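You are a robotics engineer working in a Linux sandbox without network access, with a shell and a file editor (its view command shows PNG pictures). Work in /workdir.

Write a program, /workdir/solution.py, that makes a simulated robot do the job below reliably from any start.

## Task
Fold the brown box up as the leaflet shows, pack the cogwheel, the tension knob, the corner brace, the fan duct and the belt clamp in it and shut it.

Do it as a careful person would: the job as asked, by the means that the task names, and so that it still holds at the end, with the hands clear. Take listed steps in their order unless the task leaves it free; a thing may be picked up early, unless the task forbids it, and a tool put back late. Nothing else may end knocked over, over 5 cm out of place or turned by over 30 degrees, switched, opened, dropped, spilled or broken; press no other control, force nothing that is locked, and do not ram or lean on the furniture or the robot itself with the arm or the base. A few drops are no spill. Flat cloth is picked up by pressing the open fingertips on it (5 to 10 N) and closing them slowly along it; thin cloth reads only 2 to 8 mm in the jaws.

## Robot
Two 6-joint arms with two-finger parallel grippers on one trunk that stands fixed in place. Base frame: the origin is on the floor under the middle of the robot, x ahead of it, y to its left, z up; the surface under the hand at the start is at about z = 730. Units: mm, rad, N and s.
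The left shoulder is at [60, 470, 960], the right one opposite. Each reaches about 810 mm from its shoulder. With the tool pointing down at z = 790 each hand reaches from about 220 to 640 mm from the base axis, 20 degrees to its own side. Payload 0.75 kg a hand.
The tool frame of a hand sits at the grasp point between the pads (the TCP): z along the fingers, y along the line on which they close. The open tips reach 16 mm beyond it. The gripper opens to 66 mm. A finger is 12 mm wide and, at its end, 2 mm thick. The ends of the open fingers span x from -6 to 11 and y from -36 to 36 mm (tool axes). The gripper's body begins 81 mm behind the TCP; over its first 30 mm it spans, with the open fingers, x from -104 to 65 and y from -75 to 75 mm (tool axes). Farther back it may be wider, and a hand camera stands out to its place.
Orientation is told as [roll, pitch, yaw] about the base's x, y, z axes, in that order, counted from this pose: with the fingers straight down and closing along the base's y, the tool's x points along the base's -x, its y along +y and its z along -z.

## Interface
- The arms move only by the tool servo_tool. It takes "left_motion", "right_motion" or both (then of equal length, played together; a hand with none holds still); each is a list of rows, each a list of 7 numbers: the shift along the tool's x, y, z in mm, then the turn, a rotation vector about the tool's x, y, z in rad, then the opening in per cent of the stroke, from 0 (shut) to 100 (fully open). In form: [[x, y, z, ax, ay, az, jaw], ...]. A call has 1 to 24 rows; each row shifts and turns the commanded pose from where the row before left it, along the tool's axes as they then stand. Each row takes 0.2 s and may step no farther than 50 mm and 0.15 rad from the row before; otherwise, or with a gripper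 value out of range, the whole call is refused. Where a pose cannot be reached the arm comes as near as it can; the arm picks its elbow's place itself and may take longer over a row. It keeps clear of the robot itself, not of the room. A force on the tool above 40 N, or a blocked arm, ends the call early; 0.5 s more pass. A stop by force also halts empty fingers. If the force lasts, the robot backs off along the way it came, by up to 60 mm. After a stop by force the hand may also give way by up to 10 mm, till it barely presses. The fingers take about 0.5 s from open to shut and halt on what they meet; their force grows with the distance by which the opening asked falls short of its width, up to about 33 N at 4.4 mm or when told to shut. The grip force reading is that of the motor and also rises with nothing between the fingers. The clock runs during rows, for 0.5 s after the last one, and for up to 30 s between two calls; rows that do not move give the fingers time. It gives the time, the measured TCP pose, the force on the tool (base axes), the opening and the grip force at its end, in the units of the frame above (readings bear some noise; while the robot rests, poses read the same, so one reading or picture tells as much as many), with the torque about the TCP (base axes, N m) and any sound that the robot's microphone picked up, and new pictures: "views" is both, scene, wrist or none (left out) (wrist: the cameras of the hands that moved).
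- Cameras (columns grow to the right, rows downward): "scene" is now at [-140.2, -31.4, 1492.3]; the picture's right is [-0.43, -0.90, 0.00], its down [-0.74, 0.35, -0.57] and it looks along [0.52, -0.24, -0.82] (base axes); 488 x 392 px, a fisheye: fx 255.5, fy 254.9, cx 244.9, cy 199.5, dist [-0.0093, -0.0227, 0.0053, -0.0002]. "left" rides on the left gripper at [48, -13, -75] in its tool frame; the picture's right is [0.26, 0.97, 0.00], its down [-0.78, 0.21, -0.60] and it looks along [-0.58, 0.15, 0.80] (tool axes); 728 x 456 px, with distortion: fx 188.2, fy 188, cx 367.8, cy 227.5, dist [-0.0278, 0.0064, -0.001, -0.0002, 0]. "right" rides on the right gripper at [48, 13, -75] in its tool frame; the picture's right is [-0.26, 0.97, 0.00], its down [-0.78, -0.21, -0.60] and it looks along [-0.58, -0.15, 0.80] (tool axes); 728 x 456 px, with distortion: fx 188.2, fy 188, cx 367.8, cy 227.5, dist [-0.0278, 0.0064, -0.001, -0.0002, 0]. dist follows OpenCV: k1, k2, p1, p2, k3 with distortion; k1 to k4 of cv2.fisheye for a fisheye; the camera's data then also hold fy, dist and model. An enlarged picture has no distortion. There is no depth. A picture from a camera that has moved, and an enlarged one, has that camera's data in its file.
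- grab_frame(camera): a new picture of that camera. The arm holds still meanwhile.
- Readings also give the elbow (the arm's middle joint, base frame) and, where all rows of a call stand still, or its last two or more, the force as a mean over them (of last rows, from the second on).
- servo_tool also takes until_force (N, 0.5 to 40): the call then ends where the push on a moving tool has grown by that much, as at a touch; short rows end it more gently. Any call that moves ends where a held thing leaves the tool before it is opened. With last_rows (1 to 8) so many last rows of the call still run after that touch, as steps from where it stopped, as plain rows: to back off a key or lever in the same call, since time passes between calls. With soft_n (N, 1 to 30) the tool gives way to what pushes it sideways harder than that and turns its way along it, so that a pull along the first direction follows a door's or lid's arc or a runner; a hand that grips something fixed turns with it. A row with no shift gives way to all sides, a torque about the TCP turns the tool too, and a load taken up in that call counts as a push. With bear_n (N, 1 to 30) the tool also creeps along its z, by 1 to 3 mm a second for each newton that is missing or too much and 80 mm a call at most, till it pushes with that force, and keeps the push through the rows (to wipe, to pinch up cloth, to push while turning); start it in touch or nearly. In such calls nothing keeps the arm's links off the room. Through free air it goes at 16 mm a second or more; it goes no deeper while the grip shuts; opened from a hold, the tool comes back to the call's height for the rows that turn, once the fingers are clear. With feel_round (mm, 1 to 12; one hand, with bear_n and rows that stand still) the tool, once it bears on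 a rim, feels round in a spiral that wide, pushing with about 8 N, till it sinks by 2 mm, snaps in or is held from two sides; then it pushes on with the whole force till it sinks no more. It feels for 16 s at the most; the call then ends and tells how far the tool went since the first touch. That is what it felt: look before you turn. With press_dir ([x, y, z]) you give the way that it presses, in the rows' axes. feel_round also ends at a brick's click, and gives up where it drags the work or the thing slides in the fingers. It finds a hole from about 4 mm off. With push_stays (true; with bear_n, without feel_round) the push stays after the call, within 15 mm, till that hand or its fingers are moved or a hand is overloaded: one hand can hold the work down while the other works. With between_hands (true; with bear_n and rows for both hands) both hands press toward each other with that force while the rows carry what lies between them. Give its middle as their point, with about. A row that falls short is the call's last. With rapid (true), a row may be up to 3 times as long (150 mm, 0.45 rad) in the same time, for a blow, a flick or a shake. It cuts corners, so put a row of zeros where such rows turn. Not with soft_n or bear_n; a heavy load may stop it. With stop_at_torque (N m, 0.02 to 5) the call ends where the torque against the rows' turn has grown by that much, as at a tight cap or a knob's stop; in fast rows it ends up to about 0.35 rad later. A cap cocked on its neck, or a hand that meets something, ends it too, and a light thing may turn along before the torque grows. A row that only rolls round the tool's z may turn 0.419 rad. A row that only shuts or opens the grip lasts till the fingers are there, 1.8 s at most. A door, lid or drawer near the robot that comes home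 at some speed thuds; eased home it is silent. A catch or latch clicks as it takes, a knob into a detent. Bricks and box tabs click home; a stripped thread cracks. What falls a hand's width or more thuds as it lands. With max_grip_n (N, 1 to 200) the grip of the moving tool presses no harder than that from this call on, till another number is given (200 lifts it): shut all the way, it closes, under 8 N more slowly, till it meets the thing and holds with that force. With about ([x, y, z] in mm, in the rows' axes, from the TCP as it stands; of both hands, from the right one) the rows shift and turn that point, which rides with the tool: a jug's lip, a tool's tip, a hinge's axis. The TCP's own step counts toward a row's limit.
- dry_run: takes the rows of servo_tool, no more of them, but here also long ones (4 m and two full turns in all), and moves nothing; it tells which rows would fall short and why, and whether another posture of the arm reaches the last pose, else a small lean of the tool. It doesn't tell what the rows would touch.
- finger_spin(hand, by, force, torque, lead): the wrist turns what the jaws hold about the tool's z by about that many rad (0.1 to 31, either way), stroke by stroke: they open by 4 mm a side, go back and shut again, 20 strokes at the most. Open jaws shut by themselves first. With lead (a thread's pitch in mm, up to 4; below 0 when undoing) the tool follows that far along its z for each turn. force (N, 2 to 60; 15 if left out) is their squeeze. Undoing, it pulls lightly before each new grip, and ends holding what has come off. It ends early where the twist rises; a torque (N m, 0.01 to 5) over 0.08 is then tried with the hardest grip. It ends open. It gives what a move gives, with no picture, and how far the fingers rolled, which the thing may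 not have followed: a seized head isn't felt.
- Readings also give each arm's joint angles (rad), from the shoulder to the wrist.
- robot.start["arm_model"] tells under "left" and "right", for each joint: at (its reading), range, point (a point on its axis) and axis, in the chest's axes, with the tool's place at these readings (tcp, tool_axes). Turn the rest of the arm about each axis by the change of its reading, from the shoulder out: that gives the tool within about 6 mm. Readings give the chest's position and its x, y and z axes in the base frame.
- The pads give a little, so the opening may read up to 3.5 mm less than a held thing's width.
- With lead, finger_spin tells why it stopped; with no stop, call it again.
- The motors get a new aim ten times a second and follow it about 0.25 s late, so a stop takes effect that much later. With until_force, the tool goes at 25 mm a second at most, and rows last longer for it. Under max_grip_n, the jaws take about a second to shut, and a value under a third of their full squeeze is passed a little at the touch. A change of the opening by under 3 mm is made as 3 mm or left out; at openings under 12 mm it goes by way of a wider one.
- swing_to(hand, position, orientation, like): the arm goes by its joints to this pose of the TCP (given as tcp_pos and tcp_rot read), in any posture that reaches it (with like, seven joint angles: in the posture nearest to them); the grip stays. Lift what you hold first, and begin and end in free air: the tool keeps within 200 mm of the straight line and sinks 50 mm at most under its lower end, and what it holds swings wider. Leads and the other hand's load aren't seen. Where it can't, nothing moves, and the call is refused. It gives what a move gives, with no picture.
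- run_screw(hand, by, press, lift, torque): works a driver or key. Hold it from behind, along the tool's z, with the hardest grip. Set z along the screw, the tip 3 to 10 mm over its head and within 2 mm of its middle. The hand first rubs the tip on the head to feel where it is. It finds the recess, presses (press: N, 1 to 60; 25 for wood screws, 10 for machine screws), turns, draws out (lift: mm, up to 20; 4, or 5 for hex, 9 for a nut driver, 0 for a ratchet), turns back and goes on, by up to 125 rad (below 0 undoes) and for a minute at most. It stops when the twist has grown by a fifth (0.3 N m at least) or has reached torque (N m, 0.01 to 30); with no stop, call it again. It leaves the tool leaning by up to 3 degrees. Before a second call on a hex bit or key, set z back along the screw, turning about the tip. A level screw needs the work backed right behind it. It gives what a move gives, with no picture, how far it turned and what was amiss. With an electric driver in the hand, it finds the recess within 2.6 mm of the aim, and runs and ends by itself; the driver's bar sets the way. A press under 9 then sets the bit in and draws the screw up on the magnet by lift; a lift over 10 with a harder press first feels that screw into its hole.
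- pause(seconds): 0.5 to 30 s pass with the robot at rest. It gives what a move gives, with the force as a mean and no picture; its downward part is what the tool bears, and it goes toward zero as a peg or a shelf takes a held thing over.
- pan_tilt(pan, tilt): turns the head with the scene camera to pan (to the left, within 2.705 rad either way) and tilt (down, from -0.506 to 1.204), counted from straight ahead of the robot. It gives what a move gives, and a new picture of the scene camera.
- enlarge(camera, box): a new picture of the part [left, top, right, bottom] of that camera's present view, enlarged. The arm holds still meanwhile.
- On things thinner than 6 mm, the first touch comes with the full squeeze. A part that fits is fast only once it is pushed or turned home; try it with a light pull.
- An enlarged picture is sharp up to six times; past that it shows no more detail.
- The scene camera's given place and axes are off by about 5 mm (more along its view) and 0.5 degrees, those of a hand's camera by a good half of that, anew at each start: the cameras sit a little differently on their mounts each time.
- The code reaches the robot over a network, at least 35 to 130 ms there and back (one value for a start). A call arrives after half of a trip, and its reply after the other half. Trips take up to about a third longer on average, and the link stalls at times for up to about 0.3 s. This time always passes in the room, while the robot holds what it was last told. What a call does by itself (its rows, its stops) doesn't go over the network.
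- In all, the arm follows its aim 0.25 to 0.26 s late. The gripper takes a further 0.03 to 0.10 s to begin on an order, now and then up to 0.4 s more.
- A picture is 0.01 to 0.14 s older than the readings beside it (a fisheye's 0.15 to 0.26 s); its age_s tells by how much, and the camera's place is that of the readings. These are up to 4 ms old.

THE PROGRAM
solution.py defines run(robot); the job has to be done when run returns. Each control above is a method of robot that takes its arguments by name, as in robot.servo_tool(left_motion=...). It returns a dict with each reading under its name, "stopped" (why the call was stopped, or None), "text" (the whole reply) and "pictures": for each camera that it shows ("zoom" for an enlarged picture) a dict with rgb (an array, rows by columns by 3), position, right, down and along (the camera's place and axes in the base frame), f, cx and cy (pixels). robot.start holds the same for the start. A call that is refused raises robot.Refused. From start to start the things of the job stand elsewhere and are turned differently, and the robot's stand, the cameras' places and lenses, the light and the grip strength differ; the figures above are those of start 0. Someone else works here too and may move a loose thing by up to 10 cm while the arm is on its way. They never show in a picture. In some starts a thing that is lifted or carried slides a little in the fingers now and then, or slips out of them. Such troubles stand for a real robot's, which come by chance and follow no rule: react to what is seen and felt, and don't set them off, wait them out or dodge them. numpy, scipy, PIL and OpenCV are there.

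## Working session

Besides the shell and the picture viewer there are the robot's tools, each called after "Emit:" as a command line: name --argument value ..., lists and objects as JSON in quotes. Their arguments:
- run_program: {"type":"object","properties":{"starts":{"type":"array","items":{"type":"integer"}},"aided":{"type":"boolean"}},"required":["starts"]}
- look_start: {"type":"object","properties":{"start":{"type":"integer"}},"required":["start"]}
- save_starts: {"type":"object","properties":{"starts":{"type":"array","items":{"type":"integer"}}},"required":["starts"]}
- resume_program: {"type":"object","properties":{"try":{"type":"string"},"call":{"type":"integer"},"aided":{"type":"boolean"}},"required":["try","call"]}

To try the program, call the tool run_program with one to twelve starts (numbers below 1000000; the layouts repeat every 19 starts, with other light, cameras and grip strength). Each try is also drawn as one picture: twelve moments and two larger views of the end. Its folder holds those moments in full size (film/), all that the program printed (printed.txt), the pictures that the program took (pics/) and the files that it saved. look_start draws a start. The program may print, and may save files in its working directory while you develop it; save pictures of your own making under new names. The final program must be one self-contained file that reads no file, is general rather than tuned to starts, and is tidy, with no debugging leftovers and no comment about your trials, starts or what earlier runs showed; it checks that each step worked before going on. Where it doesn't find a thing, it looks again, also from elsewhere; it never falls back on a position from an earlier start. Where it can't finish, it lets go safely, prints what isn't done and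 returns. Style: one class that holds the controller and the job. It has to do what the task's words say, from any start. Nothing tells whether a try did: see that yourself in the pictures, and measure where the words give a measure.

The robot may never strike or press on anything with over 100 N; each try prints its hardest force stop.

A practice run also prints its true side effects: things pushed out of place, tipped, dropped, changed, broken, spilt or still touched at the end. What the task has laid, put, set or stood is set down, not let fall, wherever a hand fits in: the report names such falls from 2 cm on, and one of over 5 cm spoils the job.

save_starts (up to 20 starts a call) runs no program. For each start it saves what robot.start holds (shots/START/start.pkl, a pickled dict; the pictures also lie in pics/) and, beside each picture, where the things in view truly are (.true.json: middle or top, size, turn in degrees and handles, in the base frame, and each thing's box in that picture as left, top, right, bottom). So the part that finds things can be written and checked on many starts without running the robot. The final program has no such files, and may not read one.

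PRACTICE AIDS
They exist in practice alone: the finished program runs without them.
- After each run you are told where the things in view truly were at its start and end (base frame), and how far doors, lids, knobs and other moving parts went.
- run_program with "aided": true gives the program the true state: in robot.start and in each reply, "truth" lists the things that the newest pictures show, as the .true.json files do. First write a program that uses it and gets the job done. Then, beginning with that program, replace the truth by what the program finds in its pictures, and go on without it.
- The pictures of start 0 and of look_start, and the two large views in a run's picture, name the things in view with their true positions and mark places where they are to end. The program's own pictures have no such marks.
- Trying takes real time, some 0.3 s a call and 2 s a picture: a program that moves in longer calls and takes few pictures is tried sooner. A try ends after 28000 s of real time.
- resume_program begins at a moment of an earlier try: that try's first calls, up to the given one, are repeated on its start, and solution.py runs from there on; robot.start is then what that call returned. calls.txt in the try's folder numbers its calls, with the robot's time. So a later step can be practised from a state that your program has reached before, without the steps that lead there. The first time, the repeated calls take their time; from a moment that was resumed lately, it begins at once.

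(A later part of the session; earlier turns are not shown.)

```bash
cd /workdir && cat src/head.py
```

```text
"""Folds the flat brown box as its leaflet shows, packs five parts in it and shuts it."""
from contextlib import suppress
from itertools import product

import cv2
import numpy as np
from scipy.ndimage import gaussian_filter1d
from scipy.spatial import cKDTree
from scipy.spatial.transform import Rotation

cv2.setNumThreads(1)

# ---- the robot (mm, rad; joints: waist, shoulder, elbow, forearm roll, wrist pitch, wrist roll)
HANDS = ("right", "left")
SIDE = {"right": 1, "left": -1}
UPPER_ARM, ELBOW_KINK, FOREARM, HAND_LENGTH = 305.85, 0.196, 300.0, 200.0
JOINT_LOW = np.array([-3.05, -1.81, 0.3, -3.05, -1.83, -3.05])
JOINT_HIGH = np.array([3.05, 1.22, 3.1, 3.05, 2.19, 3.05])
JOINT_STIFFNESS = np.array([120.0, 200, 230, 50, 50, 20])     # N m / rad
DOWN = np.diag([-1.0, 1.0, -1.0])
STROKE, TIP = 66.0, 16.0
TABLE = 730.0
PLATE_EDGE, PLATE_TOP = 190.0, 840.0                          # the robot's own mounting plate, with a margin
LEAFLET_FOOT = 535.0                                          # a leaning leaflet may stand from here on
HAND_HULL = np.array([(x, y, z) for x in (-35, 27) for y in (-78, 78) for z in (-72, -105)]
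                     + [(58, 0, -70), (-107, 20, -88), (-107, -20, -88), (-107, 0, -130)], float)
OPEN_FINGER = np.array([(x, y, 18) for x in (-8, 14) for y in (31, 39)] + [(x, y, -40) for x in (-30, 27) for y in (31, 80)], float)
X, Y, Z = np.eye(3)
DEG = np.pi / 180

# ---- the blank, lying flat: x across it, y toward the front wall, z up from the table
CARD = 3.0


def both_sides(name, parent, hinge, axis, outline):
    """The far (+x) panel and its mirror image, the near (-x) one."""
    return {name + s: (parent + s if parent == "side" else parent, (k * hinge[0], hinge[1]),
                       (axis[0], k * axis[1]), [(k * x, y) for x, y in outline])
            for s, k in (("+", 1), ("-", -1))}


def across(*half):
    return list(half) + [(-x, y) for x, y in reversed(half)]


# name: (parent, point on the crease, axis of the fold, outline)
PANELS = {
    "base": (None, (0, 0), (1, 0), across((86.5, -81.5), (86.5, 81.5))),
    **both_sides("side", "base", (86.5, 0), (0, -1), [(86.5, -78), (131.5, -78), (131.5, 78.3), (86.5, 78.3)]),
    **both_sides("front ear", "side", (0, 78.3), (1, 0),
                 [(89.5, 78.3), (129.5, 78.3), (129.5, 118), (120, 137), (89.5, 137)]),
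    **both_sides("back ear", "side", (0, -78), (-1, 0),
                 [(89.5, -78), (129.5, -78), (129.5, -109.5), (120, -130), (89.5, -130)]),
    "front": ("base", (0, 81.5), (1, 0), across((87, 81.5), (87, 126.6))),
    "top": ("front", (0, 126.6), (1, 0), across((84, 126.6), (84, 133.4))),
    "inner": ("top", (0, 133.4), (1, 0),
              across((83.5, 133.4), (80.5, 176), (64, 176), (62, 179.5), (32, 179.5), (30, 176))),
    "back": ("base", (0, -81.5), (-1, 0), across((87, -81.5), (87, -127))),
    "lid": ("back", (0, -127), (-1, 0), across((82, -127), (82, -279))),
    **both_sides("wing", "lid", (82, 0), (0, -1),
                 [(82, -132), (95, -140), (107, -153), (118.5, -172), (118.5, -257), (82, -270)]),
    "flap": ("lid", (0, -279), (-1, 0), across((77, -279), (66, -315))),
}
# the panels that are lifted from the table: the middle of the crease and the length to the free edge
FLAPS = {"side+": ((86.5, 0), 45), "side-": ((-86.5, 0), 45), "wing+": ((82, -215), 36.5),
         "wing-": ((-82, -215), 36.5), "flap": ((0, -279), 36), "inner": ((0, 130), 46)}
# the dark creases, slits and slots of the flat blank: (from, to, width)
DARK_LINES = [((-25, 81.5), (25, 81.5), 5), ((-84, -81.5), (84, -81.5), 5), ((-80, 130), (80, 130), 11),
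              ((-80, -126.3), (80, -126.3), 6), ((-76, -278), (76, -278), 5)] + [
    ((k * a[0], a[1]), (k * b[0], b[1]), w) for k in (1, -1) for a, b, w in (
        ((86.5, -76), (86.5, 76), 5), ((90, 78.4), (129, 78.4), 5), ((90, -78), (129, -78), 5),
        ((81.6, -134), (81.6, -268), 5), ((88.3, 80), (88.3, 126), 2.5), ((88.3, -80), (88.3, -126), 2.5),
        ((31, 75.2), (64, 75.2), 3.5))]

# for each panel the points to look at, and from which side
LOOKOUTS = {"side": [((128, 0), (1, 0))], "wing": [((115, -215), (1, 0))], "flap": [((0, -312), (0, -1))],
            "front ear": [((0, 120), (0, 1))], "back ear": [((0, -120), (0, -1))],
            "inner": [((0, 165), (0, 1)), ((0, 40), (0, -1))], "base": [], "back": [((0, -40), (0, 1))], "lid": [((0, 85), (0, 1))]}
# where the box is slid to, so that the arms reach what they work on: (x, y) of its middle
NEAR_EDGE_SPOT, EAR_SPOT, INNER_SPOT, FRONT_SPOT = (390, -162), (365, -185), (335, -130), (374, -44)
WING_SPOT, BACK_SPOT, PACKING_SPOT = (335, -100), (325, -108), (335, -10)
PLACES_IN_BOX = [(48, -32), (-48, -32), (48, 26), (-48, 26), (0, -3)]


# ---- the parts
def prism(outline, height):
    return [(x, y, z) for x, y in outline for z in (0, height)]


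def disc(radius, height):
    return prism([(radius * np.cos(a), radius * np.sin(a)) for a in np.arange(24) * 15 * DEG], height)


# name: (colour as shares of red, green and blue, with the wood's as white; corners;
#        grips as (x, y, heading of the closing line, width))
PARTS = {
    "cogwheel": ((0.10, 0.27, 0.63), disc(20.5, 11) + disc(8, 17), [(0, 0, a, 40) for a in range(0, 180, 15)]),
    "tension knob": ((0.64, 0.16, 0.21), disc(17, 17), [(0, 0, a, 33) for a in range(0, 180, 15)]),
    "corner brace": ((0.19, 0.47, 0.34), prism([(-20, -20), (20, -20), (20, -12), (-12, 20), (-20, 20)], 18),
                     [(0, -15, 0, 40), (-15, 0, 90, 40)]),
    "fan duct": ((0.57, 0.34, 0.09), prism([(-19, -20), (19, -20), (19, 1), (11, 20), (-11, 20), (-19, 1)], 17),
                 [(0, -8, 0, 38), (0, 0, 90, 40)]),
    "belt clamp": ((0.42, 0.44, 0.14), prism(across((21, -12), (21, 12)), 17), [(0, 0, 90, 24), (0, 0, 0, 42)]),
}
WOOD, GREY = (0.333, 0.333, 0.333), (0.24, 0.31, 0.45)
PART_GRIP = 20


class Unfinished(Exception):
    """A step could not be done."""


class Stopped(Exception):
    """A motion was cut short, or can't be made."""


def vec(*v):
    return np.array(v, float)


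def unit(v):
    return v / np.linalg.norm(v, axis=-1, keepdims=True)


def turn(v):
    """The rotation matrix of a rotation vector."""
    return cv2.Rodrigues(np.asarray(v, float))[0]


def rotvec(R):
    return Rotation.from_matrix(R).as_rotvec()


def frame(R=None, p=(0, 0, 0)):
    T = np.eye(4)
    T[:3, 3] = p
    if R is not None:
        T[:3, :3] = R
    return T


def apply(T, points):
    return np.asarray(points, float) @ T[:3, :3].T + T[:3, 3]


def about(point, v):
    """The motion that turns by the rotation vector v about a point."""
    R = turn(v)
    return frame(R, point - R @ point)


def blend(A, B, s):
    return frame(A[:3, :3] @ turn(s * rotvec(A[:3, :3].T @ B[:3, :3])), A[:3, 3] + s * (B[:3, 3] - A[:3, 3]))


def on_table(x, y, yaw=0.0):
    return frame(turn(Z * yaw), (x, y, TABLE))


def raised(T, height):
    return frame(p=Z * height) @ T


def shoulder(hand):
    return vec(60, -470 * SIDE[hand], 960)


def chain(hand, q):
    """The tool's pose, and each joint's axis and a point on it."""
    s, root = SIDE[hand], shoulder(hand)
    waist = turn(Z * s * q[0])
    elbow = root + waist @ vec(np.sin(q[1] + ELBOW_KINK), 0, np.cos(q[1] + ELBOW_KINK)) * UPPER_ARM
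    fore = waist @ turn(Y * (q[1] + q[2]))
    wrist = elbow + fore[:, 2] * FOREARM
    rolled = fore @ turn(Z * s * q[3])
    R = rolled @ turn(Y * q[4]) @ turn(Z * s * q[5])
    axes = np.array([s * Z, waist[:, 1], waist[:, 1], s * fore[:, 2], rolled[:, 1], s * R[:, 2]])
    return frame(R, wrist + R[:, 2] * HAND_LENGTH), axes, np.array([root, root, elbow, wrist, wrist, wrist])


def solve_joints(hand, T, like):
    """The joint angles for a tool pose that lie nearest to `like`, or None beyond reach."""
    s = SIDE[hand]
    w = T[:3, 3] - T[:3, 2] * HAND_LENGTH - shoulder(hand)
    c = (w @ w - UPPER_ARM ** 2 - FOREARM ** 2) / (2 * UPPER_ARM * FOREARM)
    if abs(c) > 1:
        return None
    waist, bend = np.arctan2(w[1], w[0]), np.arccos(c)
    lift = np.arctan2(np.hypot(w[0], w[1]), w[2]) - np.arctan2(FOREARM * np.sin(bend), UPPER_ARM + FOREARM * c)
    M = (turn(Z * waist) @ turn(Y * (lift + bend))).T @ T[:3, :3]
    options = []
    for k in (1, -1):
        q = vec(s * waist, lift - ELBOW_KINK, bend + ELBOW_KINK, s * np.arctan2(k * M[1, 2], k * M[0, 2]),
                k * np.arccos(np.clip(M[2, 2], -1, 1)), s * np.arctan2(k * M[2, 1], -k * M[2, 0]))
        options.append(q)
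    return min(options, key=lambda q: abs(q[3] - like[3]) + abs(q[4] - like[4]))


def gravity(hand, q):
    """The torque (N m) that the arm's weight puts on each joint."""
    T, axes, at = chain(hand, q)
    load = np.zeros(6)
    for mass, centre, last in ((0.8, (at[0] + at[2]) / 2, 2), (0.7, (at[2] + at[3]) / 2, 3),
                               (0.9, at[3] + T[:3, 2] * 80, 5)):
        arm = centre - at[:last]
        load[:last] += mass * 9.81e-3 * (arm[:, 0] * axes[:last, 1] - arm[:, 1] * axes[:last, 0])
    return load


def tool_pose(tip, along, closing, style=(1, 0)):
    """The pose with the point between the fingertips at `tip`, the fingers `along` and closing as told.

    A style rolls the hand half round (-1) and tilts it about the closing line."""
    flip, tilt = style
    z = unit(np.asarray(along, float))
    y = unit(closing - z * (closing @ z))
    R = turn(y * tilt) @ np.array([np.cross(flip * y, z), flip * y, z]).T
    return frame(R, tip - z * 6 * abs(np.sin(tilt)) - R[:, 2] * TIP)


def panel_frames(angles):
    """Each panel's motion from the flat blank, for the given crease angles."""
    frames = {"base": np.eye(4)}
    for name, (parent, point, axis, _) in PANELS.items():
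        if parent:
            frames[name] = frames[parent] @ about(vec(*point, CARD / 2), vec(*axis, 0) * angles.get(name, 0))
    return frames


def front_angles(front, fold, top=None):
    """The three creases of the front; unless told, the first crease takes the most of a fold over the wall's top."""
    top = np.interp(fold / DEG, (0, 40, 125), (0, 12, 90)) * DEG if top is None else top
    return {"front": front, "top": top, "inner": fold - top}


def on_lid(back, lid, y, clear=0.0):
    """(y, z) in the box of a point of the lid, or that far outside it."""
    return apply(panel_frames({"back": back, "lid": lid})["lid"], (0, y, -clear))[1:]


def underside(radius, angle):
    """The point (x, z) on the outer face of a flap, this far from its crease."""
    return vec(radius * np.cos(angle) + CARD / 2 * np.sin(angle), CARD / 2 * (1 - np.cos(angle)) + radius * np.sin(angle))


def camera_pose(picture):
    u, _, vt = np.linalg.svd(np.array([picture["right"], picture["down"], picture["along"]], float).T)
    return frame(u @ vt, picture["position"])


def project(picture, pose, points):
    """The pixels of points for a camera at `pose`; points out of its field land far outside."""
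    c = (np.asarray(points, float) - pose[:3, 3]) @ pose[:3, :3]
    depth = np.maximum(c[..., 2], 1e-3)
    x, y = c[..., 0] / depth, c[..., 1] / depth
    r2 = np.clip(x * x + y * y, 1e-12, 9)
    k = picture.get("dist")
    if picture.get("model") == "radial":
        g = 1 + r2 * (k[0] + r2 * (k[1] + r2 * k[4]))
        x, y = x * g + 2 * k[2] * x * y + k[3] * (r2 + 2 * x * x), y * g + k[2] * (r2 + 2 * y * y) + 2 * k[3] * x * y
    elif picture.get("model") == "fisheye":
        t = np.arctan(np.sqrt(r2))
        g = t * (1 + k[0] * t ** 2 + k[1] * t ** 4 + k[2] * t ** 6 + k[3] * t ** 8) / np.sqrt(r2)
        x, y = x * g, y * g
    pixels = np.stack([x * picture["f"] + picture["cx"], y * picture.get("fy", picture["f"]) + picture["cy"]], -1)
    return np.where((r2 < 9)[..., None], pixels, -1e4)


def sample(image, pixels):
    flat = pixels.reshape(len(pixels), -1, 2).astype(np.float32)
    return cv2.remap(image, flat, None, cv2.INTER_LINEAR).reshape(pixels.shape[:-1] + image.shape[2:])


def brown_shades(picture):
    """The log brightness of a picture, and where it shows card or wood."""
    rgb = picture["rgb"].astype(np.float32)
    r, g, b = rgb.transpose(2, 0, 1)
    grey = rgb.mean(2)
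    brown = ((r > b * 1.15) & (r < g * 1.55) & (r > g) & (grey > 45)).astype(np.uint8)
    brown = cv2.erode(cv2.morphologyEx(brown, cv2.MORPH_CLOSE, np.ones((7, 7))), np.ones((5, 5)))
    return np.log(grey + 5), brown.astype(np.float32)


def table_grid(low, high, step, height):
    x, y = np.meshgrid(*(np.arange(a, b, step) for a, b in zip(low, high)), indexing="ij")
    return np.stack([x, y, np.full_like(x, TABLE + height, float)], -1)


def colour_map(view, grid, dimmest=0.55, sheen=0.0):
    """What each point of a grid looks like: a part (by its number), wood (5) or anything else (6).

    Bright points may be paler than a part's colour by the share `sheen`."""
    picture = view[0]
    wood = np.median(picture["rgb"][brown_shades(picture)[1] > 0], axis=0)
    rgb = sample(np.float32(picture["rgb"] / wood), project(*view, grid))
    shares, light = rgb / (rgb.sum(2, keepdims=True) + 1e-6), rgb.mean(2)

    def distance(colour, paler=0.0):
        return ((shares - np.float32(vec(*colour) * (1 - paler) + vec(*GREY) * paler)) ** 2).sum(2)

    distances = [np.minimum(distance(c), distance(c, sheen) + (light < 0.6)) if sheen else distance(c) for c, _, _ in PARTS.values()]
    nearest = np.argmin(distances + [distance(WOOD), distance(GREY)], axis=0)
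    return np.where(light > np.where(nearest == 5, dimmest, 0.17), nearest, 6)


def blobs(mask, grid, least):
    """The outlines, on the grid's plane, of the patches of a mask that cover at least so many square mm."""
    mask = cv2.morphologyEx(np.uint8(mask), cv2.MORPH_OPEN, np.ones((3, 3)))
    mask = cv2.morphologyEx(mask, cv2.MORPH_CLOSE, np.ones((5, 5)))
    cell = (grid[1, 0, 0] - grid[0, 0, 0]) ** 2
    return [grid[c[:, 0, 1], c[:, 0, 0], :2] for c in cv2.findContours(mask, cv2.RETR_EXTERNAL, cv2.CHAIN_APPROX_SIMPLE)[0]
            if cv2.contourArea(c) * cell > least]


def fit_part(corners, outline, view):
    """The misfit (mm) and the pose of a part whose silhouette on the table has that outline."""
    eye = view[1][:3, 3]
    blur = 1.3 * np.linalg.norm(eye - (*outline[0], TABLE)) / view[0]["f"]
    ways = np.array([turn(Z * a)[:2, 0] for a in np.arange(36) * 10 * DEG])
    yaws = np.arange(0, 360, 2) * DEG
    turned = np.array([corners @ turn(Z * a).T for a in yaws])
    scale = ((eye[2] - TABLE) / (eye[2] - TABLE - turned[..., 2]))[..., None]
    seen, at = (outline @ ways.T).max(0) + blur, np.tile(outline.mean(0), (len(yaws), 1))
    for _ in range(4):
        misfit = seen - ((eye[:2] + (turned[..., :2] + at[:, None] - eye[:2]) * scale) @ ways.T).max(1)
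        at += misfit @ ways * 2 / len(ways) / scale.mean()
    misfit = np.sqrt((misfit ** 2).mean(1))
    best = misfit.argmin()
    return misfit[best], on_table(*at[best], yaws[best])


def depth_in(polygon, point):
    """How far a point lies inside a polygon; below zero outside."""
    return cv2.pointPolygonTest(polygon, (float(point[0]), float(point[1])), True)
```

```bash
cd /workdir && cat src/ctl.py src/job.py
```

```text
class BoxPacker:
    """The controller of both arms and the job."""

    def __init__(self, robot):
        self.robot = robot
        self.now = robot.start
        self.rng = np.random.default_rng(0)
        self.errors = {h: np.zeros(18) for h in HANDS}     # joint zeros, camera mount, arm mount
        self.scene_error = np.eye(4)
        self.aim = {h: self.joints(h) for h in HANDS}      # joint readings wanted
        self.sent = {}                                     # tool poses commanded
        self.unsure = set()                                # hands whose command a stop has reset
        self.way = {h: np.zeros(6) for h in HANDS}         # the way each joint last moved, -1 to 1
        self.gap = {h: STROKE for h in HANDS}
        self.grip = {h: 200 for h in HANDS}
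        self.push = {h: np.zeros(3) for h in HANDS}        # the force that each fingertip is to exert
        self.plain = dict(robot.start["pictures"])         # an unenlarged picture of each camera
        self.in_tool = {h: self.camera_in_tool(h, self.plain[h]) for h in HANDS}
        self.clicks = 0
        self.box = np.eye(4)
        self.angles = dict.fromkeys(PANELS, 0.0)
        self.parts = {}                                    # name: (pose, grips)
        self.stowed = {}                                   # name: where the part lies in the box
        self.clutter = np.zeros((0, 3))                    # (x, y, colour) of all that lies on the table
        self.others = np.zeros((0, 3))                     # the same of the things that aren't part of the job

    # ---- the arms

    def joints(self, hand):
        return np.array(self.now[hand + "_joint angles"], float)[[0, 1, 3, 4, 5, 6]]

    def mount(self, hand):
        e = self.errors[hand]
        return frame(p=e[12:15]) @ about(shoulder(hand), e[15:])

    def pose_at(self, hand, q):
        """Where the tool truly is at these joint readings."""
        return self.mount(hand) @ chain(hand, q + self.errors[hand][:6])[0]

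    def pose(self, hand):
        return self.pose_at(hand, self.joints(hand))

    def joints_for(self, hand, T, like=vec(0, 0, 0, 0, 1, 0)):
        """The joint readings at which the tool truly is at T, or None if the arm can't get there."""
        zeros = self.errors[hand][:6]
        q = solve_joints(hand, np.linalg.inv(self.mount(hand)) @ T, like)
        if q is None or (q - zeros < JOINT_LOW + 0.03).any() or (q - zeros > JOINT_HIGH - 0.03).any():
            return None
        return q - zeros

    def command(self, hand, q, way):
        """The pose to ask for so that the soft joints, moving that way, come to rest at q."""
        load = gravity(hand, q)
        sag = vec(0, 0.005 + 0.0028 * load[1], 0.005, 0.0115 * load[3] - 0.001, 0.0128 * load[4], 0)
        friction = vec(0.0025, 0.0087 + 0.0014 * abs(load[1]), 0.0076, 0.0015, 0.002, 0.0025)
        return chain(hand, q - sag + way * friction)[0]

    def strained(self, hand, q, push):
        """The joint angles to aim for so that the fingertips, held at q, exert that force."""
        T, axes, at = chain(hand, q)
        return q + np.cross(axes, apply(T, Z * TIP) - at) @ push / 1000 / JOINT_STIFFNESS

    def swing(self, hand, q):
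        """Goes to q through free air; this also tells for certain what pose is commanded."""
        self.way[hand] = np.clip((q - self.joints(hand)) / 0.01, -1, 1)
        T = self.command(hand, q, self.way[hand])
        angles = Rotation.from_matrix(T[:3, :3] @ DOWN).as_euler("xyz")
        self.now = self.robot.swing_to(hand=hand, position=T[:3, 3].tolist(), orientation=angles.tolist(),
                                       like=np.insert(q, 2, 0).tolist())
        self.aim[hand], self.sent[hand], self.push[hand] = q, T, np.zeros(3)
        self.unsure.discard(hand)

    def play(self, tracks, grip=200, **options):
        """Plays {hand: [(joints, gap, push), ...]}, one entry for each 0.2 s, squeezing with `grip` N at most."""
        if any(self.grip[h] != grip for h in tracks):
            options["max_grip_n"] = grip
            self.grip.update(dict.fromkeys(tracks, grip))
        count = max(map(len, tracks.values()))
        rows = {h: [] for h in tracks}
        for i in range(count):
            steps, parts = {}, 1
            for h, track in tracks.items():
                q, gap, push = track[min(i, len(track) - 1)]
                goal = self.strained(h, q, push)
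                self.way[h] = np.clip(self.way[h] + (goal - self.strained(h, self.aim[h], self.push[h])) / 0.002, -1, 1)
                T = self.command(h, goal, self.way[h] * max(0, 1 - np.linalg.norm(push) / 10))
                step = np.linalg.inv(self.sent[h]) @ T
                parts = max(parts, int(np.linalg.norm(step[:3, 3]) / 49) + 1,
                            int(np.linalg.norm(rotvec(step[:3, :3])) / 0.148) + 1)
                steps[h] = step
                self.aim[h], self.sent[h], self.gap[h], self.push[h] = q, T, gap, push
            for h, step in steps.items():
                for k in range(parts):
                    part = np.linalg.inv(blend(np.eye(4), step, k / parts)) @ blend(np.eye(4), step, (k + 1) / parts)
                    rows[h].append([*part[:3, 3].tolist(), *rotvec(part[:3, :3]).tolist(),
                                    float(np.clip(100 * self.gap[h] / STROKE, 0, 100))])
        total = len(next(iter(rows.values())))
        for first in range(0, total, 24):
            self.now = self.robot.servo_tool(**{h + "_motion": r[first:first + 24] for h, r in rows.items()}, **options)
            self.clicks += self.now["text"].partition("heard:")[2].partition("\n")[0].count("click")
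            if self.now["stopped"] or "out of reach" in self.now["text"]:
                for h in HANDS:
                    self.aim[h], self.way[h], self.push[h] = self.joints(h), np.zeros(6), np.zeros(3)
                    self.sent[h] = self.command(h, self.aim[h], self.way[h])
                    self.unsure.add(h)
                raise Stopped(self.now["stopped"] or "out of reach")
            if any(self.push[h].any() and (self.pose_at(h, self.aim[h]) - self.pose(h))[2, 3] > 8 for h in HANDS if h not in tracks):
                raise Stopped("the box has slid from under the hand that held it")

    def track(self, hand, waypoints, speed):
        """Joint steps along straight lines through [(pose, gap[, push]), ...] at `speed` mm/s."""
        q, gap, push = self.aim[hand], self.gap[hand], self.push[hand]
        T, steps = self.pose_at(hand, q), []
        for goal, new_gap, *force in waypoints:
            new_gap, new_push = gap if new_gap is None else new_gap, force[0] if force else np.zeros(3)
            length = max(np.linalg.norm(goal[:3, 3] - T[:3, 3]), abs(new_gap - gap) / 2,
                         np.linalg.norm(new_push - push) * speed / 40,
                         np.linalg.norm(rotvec(T[:3, :3].T @ goal[:3, :3])) * max(80, speed * 1.5))
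            n = max(1, int(np.ceil(length / (0.2 * speed) - 0.05)))
            for i in range(1, n + 1):
                last, q = q, self.joints_for(hand, blend(T, goal, i / n), q)
                if q is None:
                    raise Stopped(f"the {hand} arm does not reach")
                parts = int(abs(q - last).max() / 0.2) + 1
                steps += [(last + (q - last) * k / parts, new_gap and gap + (new_gap - gap) * i / n, push + (new_push - push) * i / n)
                          for k in range(1, parts + 1)]
            T, gap, push = goal, new_gap, new_push
        return steps

    def move(self, hand, waypoints, speed=150, rest=0, **options):
        steps = self.track(hand, waypoints, speed)
        self.play({hand: steps + steps[-1:] * rest}, **options)

    def travel(self, hand, T, gap=None, **options):
        """Goes to T by turning the joints evenly."""
        if hand in self.unsure:
            with suppress(self.robot.Refused):
                self.swing(hand, self.aim[hand])
        start, goal = self.aim[hand], self.joints_for(hand, T)
        if goal is None:
            raise Stopped(f"the {hand} arm does not reach")
        poses = [chain(hand, start + (goal - start) * s)[0] for s in np.linspace(0, 1, 9)]
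        n = int(8 * max(max(np.linalg.norm(a[:3, 3] - b[:3, 3]) / 42, np.linalg.norm(rotvec(a[:3, :3].T @ b[:3, :3])) / 0.135)
                        for a, b in zip(poses, poses[1:]))) + 1
        gap = self.gap[hand] if gap is None else gap
        self.play({hand: [(start + (goal - start) * min(i / n, 1), gap, np.zeros(3)) for i in range(1, n + 2)]}, **options)
        if np.linalg.norm((self.pose(hand) - T)[:3, 3]) > 9:
            self.swing(hand, goal)

    def park_pose(self, hand):
        return frame(DOWN, (330, -400 * SIDE[hand], 1030))

    def park(self, hands=HANDS):
        """Lifts the hands clear of the box and takes them out of the scene camera's view."""
        for hand in hands:
            T = self.pose_at(hand, self.aim[hand])
            if np.linalg.norm(T[:3, 3] - self.park_pose(hand)[:3, 3]) > 40:
                for height in np.arange(TABLE + 110 - T[2, 3], 10, -20):
                    if self.joints_for(hand, raised(T, height)) is not None:
                        self.move(hand, [(raised(T, height), None)])
                        break
                self.travel(hand, self.park_pose(hand), STROKE)

    def strain_of(self, hand, poses, wrist=0.4, floor=8):
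        """How awkward a path is for the arm: near its limits or a straight wrist, near the table or what stands round it."""
        q, cost = vec(0, 0, 0, 0, 1, 0), 0
        for T in poses:
            last, q = q, self.joints_for(hand, T, q)
            if q is None or (T is not poses[0] and abs(q - last).max() > 2.2):
                return np.inf
            x, _, z = apply(T, HAND_HULL).T
            joints = 8 * max(wrist - q[4], 0) + 8 * max(0.6 - q[2], 0) + 4 * max(abs(q[5]) - 2.5, 0) + 0.03 * abs(q[5])
            room = max(np.minimum(PLATE_EDGE - x, PLATE_TOP - z).max(), TABLE + floor - z.min(), 0)
            leaflet = max((x - 0.7 * (z - TABLE)).max() - LEAFLET_FOOT, 0)
            cost = max(cost, joints + 0.2 * room + 0.003 * leaflet)
        return cost

    def easiest(self, hand, path, tilts=(0, 10, -10, 20, -20, 30, -30), wrist=0.4):
        """The style (half roll of the hand, tilt about its closing line) in which path(style) suits the arm best."""
        styles = [(flip, tilt * DEG) for tilt in tilts for flip in (1, -1)]
        costs = [self.strain_of(hand, path(style), wrist) + abs(style[1]) for style in styles]
        if min(costs) == np.inf:
            raise Stopped(f"the {hand} arm does not reach")
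        return styles[np.argmin(costs)]

    def back_off(self, hand):
        """Lets go of whatever the fingers hold and draws them out."""
        self.gap[hand] = gap = min(max(self.now[hand + "_width"] + 6, 16), STROKE)
        T = self.pose(hand)
        for _ in range(3):
            with suppress(Stopped, self.robot.Refused):
                self.move(hand, [(T @ frame(p=(0, 0, -6)), gap), (frame(p=(0, 0, 35)) @ T @ frame(p=(0, 0, -30)), gap)], 80)
                return

    def attempt(self, step, *args):
        """Runs a step and tells whether it ran to its end; if not, the hands let go."""
        try:
            step(*args)
            return True
        except (Stopped, self.robot.Refused):
            for hand in HANDS:
                if self.pose(hand)[2, 3] < TABLE + 250:
                    self.back_off(hand)
            return False

    # ---- the job

    def away_from(self, pose):
        """How far the ends of the box are from where they would be at that pose."""
        return np.linalg.norm(apply(self.box - pose, [(0, 130, 0), (0, -215, 0)]), axis=1).max()

    def bring_to(self, spot, name):
        """Slides the box to the spot unless it stands there, and looks at the named panel."""
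        goal = on_table(*spot)
        for _ in range(10):
            view = self.glance(name)
            if self.away_from(goal) < 22:
                if self.examine(view, name):
                    return
            elif not self.clear_way(goal):
                self.attempt(self.shift, goal)
        raise Unfinished("the box could not be slid to where the arms reach it")

    def raise_flap(self, name, spot, peak, enough):
        """Folds a flap upright: levers it till the fingers can take it, then bends it over so that it stays."""
        bends = 0
        for _ in range(12):
            if spot:
                self.bring_to(spot, name)
            else:
                self.look(name)
            if self.angle(name) > (enough - 4 * max(bends - 1, 0)) * DEG:
                return
            if not spot and 11 * DEG < self.angle(name) < 60 * DEG and apply(self.box, (0, -55, 0))[0] < 280:
                self.attempt(self.draw, name)                        # levering shoves the blank toward the table's edge
            elif self.angle(name) < 27 * DEG:
                self.attempt(self.lever, name, 75 * DEG)
            else:
                self.attempt(self.stand_up, name, min(peak + 5 * bends, 145 if "side" in name else 160) * DEG)
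                bends += 1
        raise Unfinished(f"the {name} panel is not folded")

    def fold_ear(self, name):
        for turns in range(6):
            self.bring_to(EAR_SPOT, name)
            if self.angle(name) > (80 - 3 * max(turns - 1, 0)) * DEG:
                return
            self.attempt(self.turn_ear, name, min(154 + 3 * turns, 160) * DEG)
        raise Unfinished(f"the {name} panel is not folded")

    def fold_front(self):
        """Raises the front wall, rolls the inner wall over the ears and presses its tabs home."""
        presses = 0
        for _ in range(16):
            spot = FRONT_SPOT if self.angle("front") > 33 * DEG else INNER_SPOT
            self.bring_to(spot, "inner")
            front, fold = self.angle("front") / DEG, self.angle("inner") / DEG
            if front > 78 and fold > 140:
                if self.clicks >= 2 and presses or presses >= 3:
                    return
                self.attempt(self.press, 77, 49, 28)
                presses += 1
            elif front > 33 and spot == INNER_SPOT:
                continue
            elif front > 33:
                self.clicks = presses = 0
                self.attempt(self.roll_front)
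            elif self.on_inner(front * DEG, fold * DEG, 176)[1] > 4.5:
                self.attempt(self.lift_front)
                self.angles["front"] = 50 * DEG
            else:
                self.attempt(self.lever, "inner", 44 * DEG)
        raise Unfinished("the front wall is not folded")

    def fold_back(self):
        for _ in range(5):
            self.bring_to(BACK_SPOT, "back")
            if self.angle("back") > 26 * DEG:
                return
            self.attempt(self.raise_back)
        raise Unfinished("the back wall is not raised")

    def shut(self):
        for _ in range(8):
            self.look("lid")
            if self.angle("back") + self.angle("lid") < 120 * DEG and self.away_from(on_table(*PACKING_SPOT)) > 22:
                self.bring_to(PACKING_SPOT, "lid")
            fold = (self.angle("back") + self.angle("lid")) / DEG
            if fold > 175:
                return
            if fold > 168:
                self.attempt(self.press, 50, 49, 8)
            elif fold > 25:
                self.attempt(self.close_lid)
        raise Unfinished("the lid is not shut")

    def steps(self):
        return [("finding the box", self.prepare),
                ("clearing the box's way", lambda: self.clear_way(on_table(*NEAR_EDGE_SPOT))),
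                ("the far side", lambda: self.raise_flap("side+", None, 145, 78)),
                ("the near side", lambda: self.raise_flap("side-", NEAR_EDGE_SPOT, 145, 78)),
                ("the front ears", lambda: [self.fold_ear("front ear" + s) for s in "+-"]),
                ("the back ears", lambda: [self.fold_ear("back ear" + s) for s in "+-"]),
                ("the front wall", self.fold_front),
                ("the far wing", lambda: self.raise_flap("wing+", WING_SPOT, 152, 87)),
                ("the near wing", lambda: self.raise_flap("wing-", NEAR_EDGE_SPOT, 155, 87)),
                ("the tuck flap", lambda: self.raise_flap("flap", NEAR_EDGE_SPOT, 124, 62)),
                ("the back wall", self.fold_back),
                ("packing", self.pack),
                ("shutting the lid", self.shut),
                ("taking the hands away", self.park)]

    def run(self):
        """Takes the steps in their order; one that is cut short begins again with a look."""
        steps = self.steps()
        for k, (_, step) in enumerate(steps):
            try:
                if not any(self.attempt(step) for _ in range(3)):
                    raise Unfinished("the arms were stopped again and again")
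            except Unfinished as reason:
                print(f"Not done, as {reason}: {', '.join(name for name, _ in steps[k:])}.")
                self.attempt(self.park)
                return
        print("The box is folded, packed and shut.")
```

```bash
cd /workdir && cat src/fold.py src/lid.py src/dev2.py
```

```text
    # ---- folding

    def angle(self, name):
        """How far a crease is folded; for the inner wall, its double crease."""
        return self.angles[name] + (self.angles["top"] if name == "inner" else 0)

    def panel(self, name, **angles):
        """Where a panel of the flat blank now is."""
        return self.box @ panel_frames({**self.angles, **angles})[name]

    def crease(self, name):
        """A frame at the middle of a flap's crease: x toward its free edge when flat, z up."""
        out = np.cross(Z, vec(*PANELS[name][2], 0))
        return self.box @ frame(np.array([out, np.cross(Z, out), Z]).T, (*FLAPS[name][0], 0))

    @staticmethod
    def astride(crease, outer, lean, gap, style):
        """The pose with the fingers across a crease, the outer fingertip at (x, z), leaning inward."""
        closing = vec(np.cos(lean), 0, np.sin(lean))
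        return crease @ tool_pose(vec(outer[0], 0, outer[1]) - closing * gap / 2, np.cross(Y, closing), closing, style)

    def lever(self, name, most):
        """Raises a low flap: one fingertip holds the blank down while the other lifts the flap by its edge."""
        hand, length, start = "right", FLAPS[name][1], self.angle(name)
        crease = self.crease(name) @ frame(p=(-3, 0, 0))
        inner = vec(-min(60 - length, 20), CARD)
        reach = underside(length, start) - inner
        overlap = reach[1] + reach[0] * CARD / np.hypot(*reach)

        def lean(angle):
            reach = underside(length, angle) - inner
            return np.arctan2(reach[1], reach[0]) - np.arcsin(overlap / np.hypot(*reach))

        def at(angle, style):
            gap = np.sqrt(((underside(length, angle) - inner) ** 2).sum() - overlap ** 2)
            return self.astride(crease, inner + gap * vec(np.cos(lean(angle)), np.sin(lean(angle))), lean(angle), gap, style), gap

        end = max(a for a in np.linspace(start, most, 60) if lean(a) < 32 * DEG)
        style = self.easiest(hand, lambda style: [frame(p=12 * crease[:3, 0]) @ at(start, style)[0]]
                             + [at(a, style)[0] for a in np.linspace(start, end, 3)], wrist=0.2)
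        gap = at(start, style)[1]

        def outside(x, z):
            return self.astride(crease, (inner[0] + gap + x, z), -0.1, gap, style), gap

        self.travel(hand, *outside(9, 60))
        self.move(hand, [outside(9, 6)], rest=1)
        self.move(hand, [outside(9, -0.5)], 20, rest=1)
        crease = raised(crease, np.clip(self.pose(hand)[2, 3] - outside(9, 0)[0][2, 3], -1, 3))
        self.move(hand, [outside(9, 0.6), outside(0, 0.3)], 25, rest=1)
        T = raised(at(start, style)[0], -0.5)
        self.move(hand, [(T, gap), (T, gap), (T, gap, -5 * Z), (T, gap, -17 * Z)], 25, rest=2)
        press = -(17 + np.clip(22 - self.now[hand + "_wrist_force"][2], 0, 10)) * Z - 2 * crease[:3, 0]
        self.move(hand, [at(start, style) + (press,)])
        self.play({hand: [(self.aim[hand], max(gap - 12, 0), press)] * 3}, grip=13)
        # the jaws need time to take up the slack as the outer fingertip leaves the table
        way = [at(start + (end - start) * s ** 3, style) for s in np.linspace(0.15, 1, 44)]
        self.move(hand, [(T, max(gap - 12, 0), press) for T, gap in way], 40, grip=13)
        self.now = self.robot.pause(seconds=5)
        self.move(hand, [(at(end, style)[0], self.now[hand + "_width"], press / 4)], rest=1, grip=3)
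        self.back_off(hand)

    def draw(self, name):
        """Draws the blank outward with a fingertip against the slope of a raised flap."""
        crease = self.crease(name)
        style = self.easiest("right", lambda style: [self.astride(crease, (x, 5), 0, 0, style) for x in (0, 50)])
        low, far = (self.astride(crease, (x, CARD + 1), 0, 0, style) for x in (0, 50))
        self.travel("right", raised(low, 60), 0)
        self.move("right", [(raised(low, 8), 0)], 100)
        self.move("right", [(low, 0), (low, 0, -2 * Z), (far, 0, -2 * Z), (raised(far, 50), 0)], 40)

    def scoop(self, name, style):
        """Closes the fingers on a raised flap and so sets it upright; tells how far from the crease the tips are."""
        hand, length, start, crease = "right", FLAPS[name][1], self.angle(name), self.crease(name)
        bite = min(underside(length, start)[1] - 4.5, 16)

        def at(angle, before=0, beyond=0):
            edge = underside(length, angle)
            height = edge[1] - bite
            inner = (height - CARD / 2) / np.tan(angle) - CARD / 2 / np.sin(angle)
            gap = max(edge[0] - inner, CARD) + before + beyond
            return self.astride(crease, (max(edge[0], inner + CARD) + beyond, height), 0, gap, style), gap

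        T, gap = at(start, 9, 7)
        self.travel(hand, raised(T, 55), gap)
        self.move(hand, [(T, gap)], 80, rest=1)
        self.move(hand, [(at(a)[0], (at(a)[1] - 6) * (at(a)[1] > 19), -np.interp(a / DEG, (40, 60), (0, 4)) * Z)
                         for a in np.linspace(start, np.pi / 2, 8)], 25, rest=2)
        return length - bite

    def tip_over(self, name, style, radius, peak):
        """Bends a pinched flap over to `peak`, holds it till it has set, and lets go of it upright."""
        hand, crease, steep = "right", self.crease(name), 133 * DEG

        def at(angle, push=5):
            lean = min(angle, steep) - np.pi / 2
            gap = CARD + 10 * np.tan(angle - np.pi / 2 - lean)
            return self.astride(crease, underside(radius, angle), lean, gap, style), 0, -push * Z

        def reached():
            x, _, z = apply(np.linalg.inv(crease) @ self.pose(hand), (0, style[0] * self.now[hand + "_width"] / 2, TIP))
            return np.arctan2(z - CARD / 2, x) + np.arcsin(CARD / 2 / radius)

        self.move(hand, [at(a) for a in np.linspace(np.pi / 2, min(peak, steep), 5)[1:]], 50, rest=1)
        if peak > steep:
            self.move(hand, [at(steep, 10)])
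            push = 14
            for _ in range(4):
                self.move(hand, [at(peak, push)], 20, rest=2, grip=8)
                missing = (peak - reached()) / DEG
                if missing < 1.5 or push >= 28:
                    break
                push = min(push + 2 + 0.8 * missing, 28)
        self.now = self.robot.pause(seconds=14)
        self.move(hand, [at(a) for a in np.linspace(min(peak, steep), 95 * DEG, 4)], 50)
        T = at(95 * DEG)[0]
        self.move(hand, [(T, 18), (T, 18), (T @ frame(p=(0, 0, -40)), 18)], 80)

    def stand_up(self, name, peak):
        crease, length = self.crease(name), FLAPS[name][1]
        style = self.easiest("right", lambda style: [self.astride(crease, tip, lean * DEG, gap, style) for tip, lean, gap in (
            ((length + 3, 5), 0, 50), ((2, 22), 0, 3), ((-10, 20), 22, 3), ((-18, 15), 43, 5))])
        self.tip_over(name, style, self.scoop(name, style), peak)

    def turn_ear(self, name, peak):
        """Pinches an ear from above, turns it in to `peak`, holds it till it has set and lets go."""
        hand, start, push = "right", self.angle(name), -6 * Z
        _, (_, y), axis, _ = PANELS[name]
        k = 1 if name[-1] == "+" else -1

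        def at(angle, style, bearing=0):
            T = self.panel(name, **{name: angle}) @ tool_pose(vec(k * 116, y + axis[0] * 30, CARD / 2), -k * X, Z, style)
            return about(apply(T, Z * 8), self.box[:3, 0] * axis[0] * bearing * DEG) @ T

        def path(style):
            above = [at(a, style) @ frame(p=(0, 0, -45)) for a in (start, np.pi / 2)]
            return [above[0], *(at(a, style) for a in np.linspace(start, peak, 6)), above[1]]

        if min(self.strain_of(hand, path((flip, 0))) for flip in (1, -1)) > 2.5:
            peak = min(peak, start + 125 * DEG)                      # the wrist can't roll all the way at once
        style = self.easiest(hand, path)
        T = at(start, style)
        self.travel(hand, T @ frame(p=(0, 0, -45)), 26)
        self.move(hand, [(T, 26)], 80, rest=1)
        self.move(hand, [(T, 0), (T, 0), (T, 0), (T, 0, push)], 40)
        # a slight twist presses the box's other end on the table, so that it doesn't turn along
        self.move(hand, [(at(a, style, 5), 0, push) for a in np.linspace(start, peak, 9)], 50, rest=1)
        self.now = self.robot.pause(seconds=14)
        self.move(hand, [(at(a, style), 0, push) for a in np.linspace(peak, 92 * DEG, 4)[1:]], 60)
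        T = at(92 * DEG, style)
        self.move(hand, [(T, 0), (T, 18), (T, 18), (T @ frame(p=(0, 0, -40)), 18)], 80)

    def raise_back(self):
        """Swings the back wall and the lid up as one, by the far wing, while the left fingers hold the floor down."""
        hand, start, lid, slant = "right", self.angle("back"), self.angle("lid"), 55 * DEG

        def at(s):
            return (self.panel("lid", back=start + s * (95 * DEG - start), lid=lid - s * (15 * DEG + lid))
                    @ tool_pose(vec(82, -180, 16), vec(0, np.cos(slant), -np.sin(slant)), X, (-1, 0)))

        self.park(["right"])
        self.pin("left", self.in_box(5, CARD, 30 * DEG, (-1, 0), x=-48), 8, 22)
        self.travel(hand, at(0) @ frame(p=-55 * Z), 30)
        self.move(hand, [(at(0), 30), (at(0), 0)], 80, rest=3)
        self.move(hand, [(at(s), 0) for s in np.linspace(0, 1, 9)[1:]], 60)
        self.now = self.robot.pause(seconds=10)
        self.move(hand, [(at(0.8), 0), (at(0.6), 0), (at(0.6), 30), (at(0.6), 30), (at(0.6) @ frame(p=-55 * Z), 30)], 80)
        self.unpin("left")

    def clasp(self, front, rear):
        """The pose and the gap that put the two fingertips at these (y, z) over the box's middle line."""
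        closing = vec(0, *(front - rear))
        return self.box @ tool_pose(vec(0, *(front + rear) / 2), np.cross(closing, X), closing), np.linalg.norm(closing)

    def lower_lid(self):
        """Pushes the back wall up from low down and strokes the lid over till its flap hangs above the front wall."""
        def behind(tip, gap=50):
            return self.in_box(*tip, -40 * DEG), gap

        def stroke(angle, lean=40, gap=14, roll=0):
            tip = on_lid(90 * DEG, angle * DEG, -183)
            T, gap = self.clasp(tip, tip - gap * vec(np.cos(lean * DEG), np.sin(lean * DEG)))
            return T @ frame(turn(Z * roll * DEG)), gap, self.box[:3, :3] @ vec(0, np.cos(angle * DEG), -np.sin(angle * DEG)) * 3

        edge = on_lid(self.angle("back"), self.angle("lid"), -279)
        if edge[0] < -127 and edge[1] < 165:                         # so low an edge would catch under the hand's camera
            path = [edge + (-25, -48), edge + (13, -40), (max(edge[0] + 25, -160), 128), (-85, 122), (-88, 62), (-138, 28)]
        else:
            path = [(min(edge[0], -127) - 55, 10), (-150, 10), (-134, 31)]
        self.travel("right", *behind((path[0][0] - 10, 190)))
        self.move("right", [behind((path[0][0] - 10, path[0][1]))], 100)
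        self.move("right", [behind(tip) for tip in path + [(-119, 47), (-100, 56), (-86, 60)]], 45, rest=2)
        self.move("right", [behind((-86, 60), 14), stroke(12, roll=90), stroke(28, roll=90), stroke(32),
                            stroke(43, 37, 65), stroke(56, 35, 65)], 35, rest=1)

    def tuck_flap(self):
        """Bends the flap in with the left fingertips and takes it down inside the front wall.

        One right fingertip keeps the lid down meanwhile and the other backs the back wall."""
        forward, back = self.box[:3, 1], 87 * DEG

        def hold(slope, *push):
            return self.clasp(on_lid(back, np.pi - back - slope * DEG, -184), vec(-84.5, 33)) + push

        def bend(slope, flap, push=np.zeros(3), clear=0):
            angles = {"back": back, "lid": np.pi - back - slope * DEG, "flap": flap * DEG}
            _, y, z = apply(panel_frames(angles)["flap"], (0, -301, -clear))
            return self.in_box(y + 6, z - 5, 40 * DEG, (-1, 0)), 50, push

        self.move("right", [hold(28, -3 * Z), hold(22, -4 * Z)], 25, rest=2)
        _, y, z = apply(np.linalg.inv(self.box) @ self.pose("right"), (0, self.now["right_width"] / 2, TIP))
        slope = np.arctan2(z - 48.5, y + 84.5) / DEG
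        self.move("left", [bend(slope, 65, clear=25)], 80)
        self.move("left", [bend(slope, 65)], 40)
        self.follow("left", [bend(slope, 88, -4 * forward)])
        self.move("right", [hold(22, 5 * forward - 5 * Z)])
        ahead = frame(p=self.follow("left", [bend(slope, 103, -7 * forward)]))
        down = [bend(s, 104, -7 * forward - f * Z) for s, f in ((16, 2), (10, 5))]
        self.play({"left": self.track("left", [(ahead @ T, gap, push) for T, gap, push in down], 18),
                   "right": self.track("right", [hold(16, 5 * forward - 7 * Z), hold(9, 4 * forward - 9 * Z)], 12)})
        self.move("right", [hold(7, -9 * Z)], rest=2)
        self.unpin("left")
        self.move("right", [hold(5, -8 * Z)], 20, rest=2)

    def close_lid(self):
        self.park(["right"])
        self.pin("left", self.in_box(77, 50, 40 * DEG, (-1, 0)), 50, 20)
        self.lower_lid()
        self.unpin("left")
        self.tuck_flap()
        self.pin("left", self.in_box(55, 50, 40 * DEG, (-1, 0)), 50, 3)
        self.now = self.robot.pause(seconds=20)
        self.unpin("right")
        self.unpin("left")

import pickle, os, time, sys, traceback
np.set_printoptions(precision=1, suppress=True, linewidth=220)
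TN={'left side':'side+','right side':'side-','left front ear':'front ear+','right front ear':'front ear-','left back ear':'back ear+','right back ear':'back ear-','front wall':'front','wall top':'top','inner wall':'inner','back wall':'back','lid':'lid','left lid wing':'wing+','right lid wing':'wing-','lid flap':'flap'}
TRUST=False; TRACE=False; CHUNK=6; ZMAX=300; FULL=0; OFF=np.zeros(2)
sys.stdout=open('log.txt','w',buffering=1)
class Spy:
    def __init__(s,robot,n0=0): s.r=robot; s.start=robot.start; s.Refused=robot.Refused; s.n=n0; s.truth={}; s.note(robot.start)
    def note(s,r):
        s.fresh={t['name']:t for t in (r.get('truth') or [])}; s.truth.update(s.fresh)
    def __getattr__(s,name):
        def f(**k):
            try: r=getattr(s.r,name)(**k)
            except s.Refused as e: s.n+=1; print('   !! refused',s.n,name,e); raise
            s.n+=1; s.note(r)
            if r.get('stopped'): print('   !!',s.n,name,r['stopped'][:110])
            elif name=='servo_tool':
                extra=[l[:150] for l in r['text'].split('\n') if not l.startswith(('stops so far','clock','left_','right_','chest','head','left joints','right joints'))]
                if extra: print('   ::',s.n,extra)
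            return r
        return f
def tbox(tr):
    b=tr['brown box']; return on_table(*(b['centre'][:2]+OFF),np.radians((b['yaw']+360)%360-180))
def tangles(tr):
    A={TN[k[10:]]:v['now']*DEG for k,v in tr.items() if k[10:] in TN}
    if 'lid' in A and 'brown box' in tr and tr['brown box lid']['centre'][2]>740:
        c=apply(np.linalg.inv(tbox(tr)),np.array(tr['brown box lid']['centre'])+(*OFF,0)); l=A['lid']
        A['back']=np.arctan2(c[2]-1.5,-c[1]-81.5)-np.arctan2(76*np.sin(l),45.5+76*np.cos(l))
    return A
def bstr(B): return f"({B[0,3]:.0f},{B[1,3]:.0f},{rotvec(B[:3,:3])[2]/DEG:.1f})"
class Dev(BoxPacker):
    busy=False; QUIET=(); LIMIT=999
    def __init__(s,robot): super().__init__(Spy(robot))
    def save(s,tag):
        d={k:v for k,v in s.__dict__.items() if k not in('robot','LIMIT','QUIET','busy')}; d['_n']=s.robot.n; d['_truth']=s.robot.truth
        d['now']={k:v for k,v in s.now.items() if k!='pictures'}; d['plain']={c:{**p,'rgb':np.zeros(p['rgb'].shape[:2]+(0,))} for c,p in s.plain.items()}
        pickle.dump(d,open(f'st_{tag}.pkl','wb'))
    @classmethod
    def load(c,robot,run,tag):
        d=pickle.load(open(f'/workdir/runs/{run}/st_{tag}.pkl','rb')); s=c.__new__(c); s.robot=Spy(robot,d.pop('_n')); s.robot.truth={**d.pop('_truth'),**s.robot.truth}; s.stowed={}; s.__dict__.update(d)
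        if os.path.exists(f'/workdir/runs/{run}/st_k1.pkl'): d=pickle.load(open(f'/workdir/runs/{run}/st_k1.pkl','rb')); s.off=d['box'][:2,3]-d['_truth']['brown box']['centre'][:2]
        OFF[:]=getattr(s,'off',0); s.unsure=set(HANDS); return s
    def keep(s,tag,v,**more):
        more['off']=OFF.copy()
        pic=dict(v[0]); f=f'p{s.robot.n:04d}_{tag}'; cv2.imwrite(f+'.png',pic.pop('rgb')[:,:,::-1])
        pickle.dump(dict(view=(pic,v[1]),truth=dict(s.robot.truth),fresh=list(s.robot.fresh),box=s.box,angles=dict(s.angles),**more),open(f+'.pkl','wb'))
    def locate(s,v,name,reach,most):
        if reach<100: s.keep('S_'+name,v)
        r=super().locate(v,name,reach,most); d=np.linalg.norm((r[1]-s.box)[:2,3])
        if r[0]<0.8 or d>35: print(f'   ?? locate {s.robot.n} q {r[0]:.2f} moved {d:.0f} {bstr(r[1])}')
        return r
    def view(s,cam,pts):
        v=super().view(cam,pts); s.lastview=None
        if cam!='scene' and sys._getframe(1).f_code.co_name in('examine','look_inside'): s.keep('W_'+sys._getframe(1).f_locals.get('name','inside'),v)
        return v
    def examine(s,v,name):
        ok=super().examine(v,name); tr=s.robot.truth; ks={'inner':('front','top','inner'),'lid':('back','lid'),'back':('back','lid'),'base':()}.get(name,(name,))
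        t=f"{s.robot.n} t{s.now['clock']:.0f} {name} {bstr(s.box)} {[round(s.angles[k]/DEG) for k in ks]}"
        if 'brown box' in tr:
            E=np.linalg.inv(tbox(tr))@s.box; T=[round(tangles(tr).get(k,0)/DEG) for k in ks]
            if any(abs(a-s.angles[k]/DEG)>3.5 for a,k in zip(T,ks)): t+=f'true{T}'
            if np.linalg.norm(E[:2,3])>3 or abs(rotvec(E[:3,:3])[2])>1.2*DEG: t+=f' err{bstr(E)}'
        if min(s.agreements)<0.6: t+=f' q {[round(100*float(a)) for a in s.agreements]}'
        print(t.replace(', ',',')); return ok
    def find_part(s,name,view,grid,colours):
        r=super().find_part(name,view,grid,colours); t=s.robot.truth.get(name)
        if len(grid)<400:
            s.keep('P_'+name,view); print(f"      {name}: ", 'none' if not r else bstr(r[0])+(' block' if r[1] is not PARTS[name][2] else ''), (t['centre'][:2]+OFF,t['yaw'],t['tilt']) if t else '')
        elif name=='cogwheel': s.keep('V',view)
        return r
    def attempt(s,step,*a):
        s.save(str(s.robot.n)); nm=step.__name__+' '+' '.join(x if isinstance(x,str) else x.__name__ for x in a if isinstance(x,str) or callable(x))
        if step.__name__=='carry': nm+=f' tilt {np.arccos(-a[2][2,2])/DEG:.0f} w {a[3]:.0f} from {bstr(s.parts[a[0]][0])} to {a[4][:3,3]}'
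        def told(*a):
            try: step(*a)
            except Stopped as e: f=[f for f in traceback.extract_tb(e.__traceback__) if f.name not in ('told','with_floor_held','with_front_held','<lambda>','stand_up')][0]; print('   STOP',f.name,f.line[:60],'' if 'stopped' in str(e) else e); raise
        s.LIMIT-=1
        if s.LIMIT<0: raise Unfinished('limit')
        print('   >',s.robot.n,nm); s.busy=step.__name__ not in s.QUIET; r=super().attempt(told,*a); s.busy=False; return r
    def play(s,tracks,grip=200,**o):
        if not TRACE or not s.busy: return super().play(tracks,grip,**o)
        n=max(map(len,tracks.values())); low=all(s.pose_at(h,t[-1][0])[2,3]<TABLE+ZMAX for h,t in tracks.items()) and sys._getframe(1).f_code.co_name!='travel' and sys._getframe(2).f_code.co_name not in('pin','back_off','park')
        k=max(1,round(n/CHUNK)) if low else 1
        for i in range(k):
            try: super().play({h:t[i*n//k:(i+1)*n//k] for h,t in tracks.items()},grip,**o,**({'views':'scene'} if low else {}))
            finally:
                for h in tracks if low else ():
                    B=tbox(s.robot.truth); T=np.linalg.inv(B)@s.pose(h); w=s.now[h+'_width']/2; A=tangles(s.robot.truth); r=lambda v:','.join(f'{x:.0f}' for x in v)
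                    a,b=apply(T,[0,w,TIP]),apply(T,[0,-w,TIP]); tips=f'{r(a[1:])}' if abs(a[0]-b[0])>abs(a[1]-b[1]) and not FULL else f'{r(a[1-FULL:])}|{r(b[1-FULL:])}'
                    print(f"     {s.robot.n}{h[0]} {tips} w{2*w:.0f} F{r((B[:3,:3].T@np.array(s.now[h+'_wrist_force']))[1-FULL:])} {bstr(B) if bstr(B)!=getattr(s,'lastB','') else ''}",r(A.get(k,0)/DEG for k in TRACE)); s.lastB=bstr(B)
    def go(s,first=0,last=99):
        try: s.go2(first,last); return True
        except Exception as e: print('FAILED',repr(e),[f'{f.name}:{f.line[:50]}' for f in traceback.extract_tb(e.__traceback__)][-3:])
    def step(s,f):
        def told():
            try: f()
            except (Stopped,s.robot.Refused) as e: print('   STEP STOPPED',repr(e)[:80],[f.name for f in traceback.extract_tb(e.__traceback__)]); raise
        if not any(BoxPacker.attempt(s,told) for _ in range(3)): raise Unfinished('stopped')
    def go2(s,first,last):
        for k,(n,f) in enumerate(s.steps()):
            if first<=k<=last:
                s.save(f'k{k}'); print(f'== {k} {n} (call {s.robot.n})'); s.step(f)
                if k==0 and 'brown box' in s.robot.truth: s.off=OFF[:]=(s.box-tbox(s.robot.truth))[:2,3]; print('off',OFF,bstr(s.box))
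        s.robot.grab_frame(camera='scene'); print('END',f'cpu {time.process_time():.0f}',{k:round(v/DEG) for k,v in tangles(s.robot.truth).items()})
```

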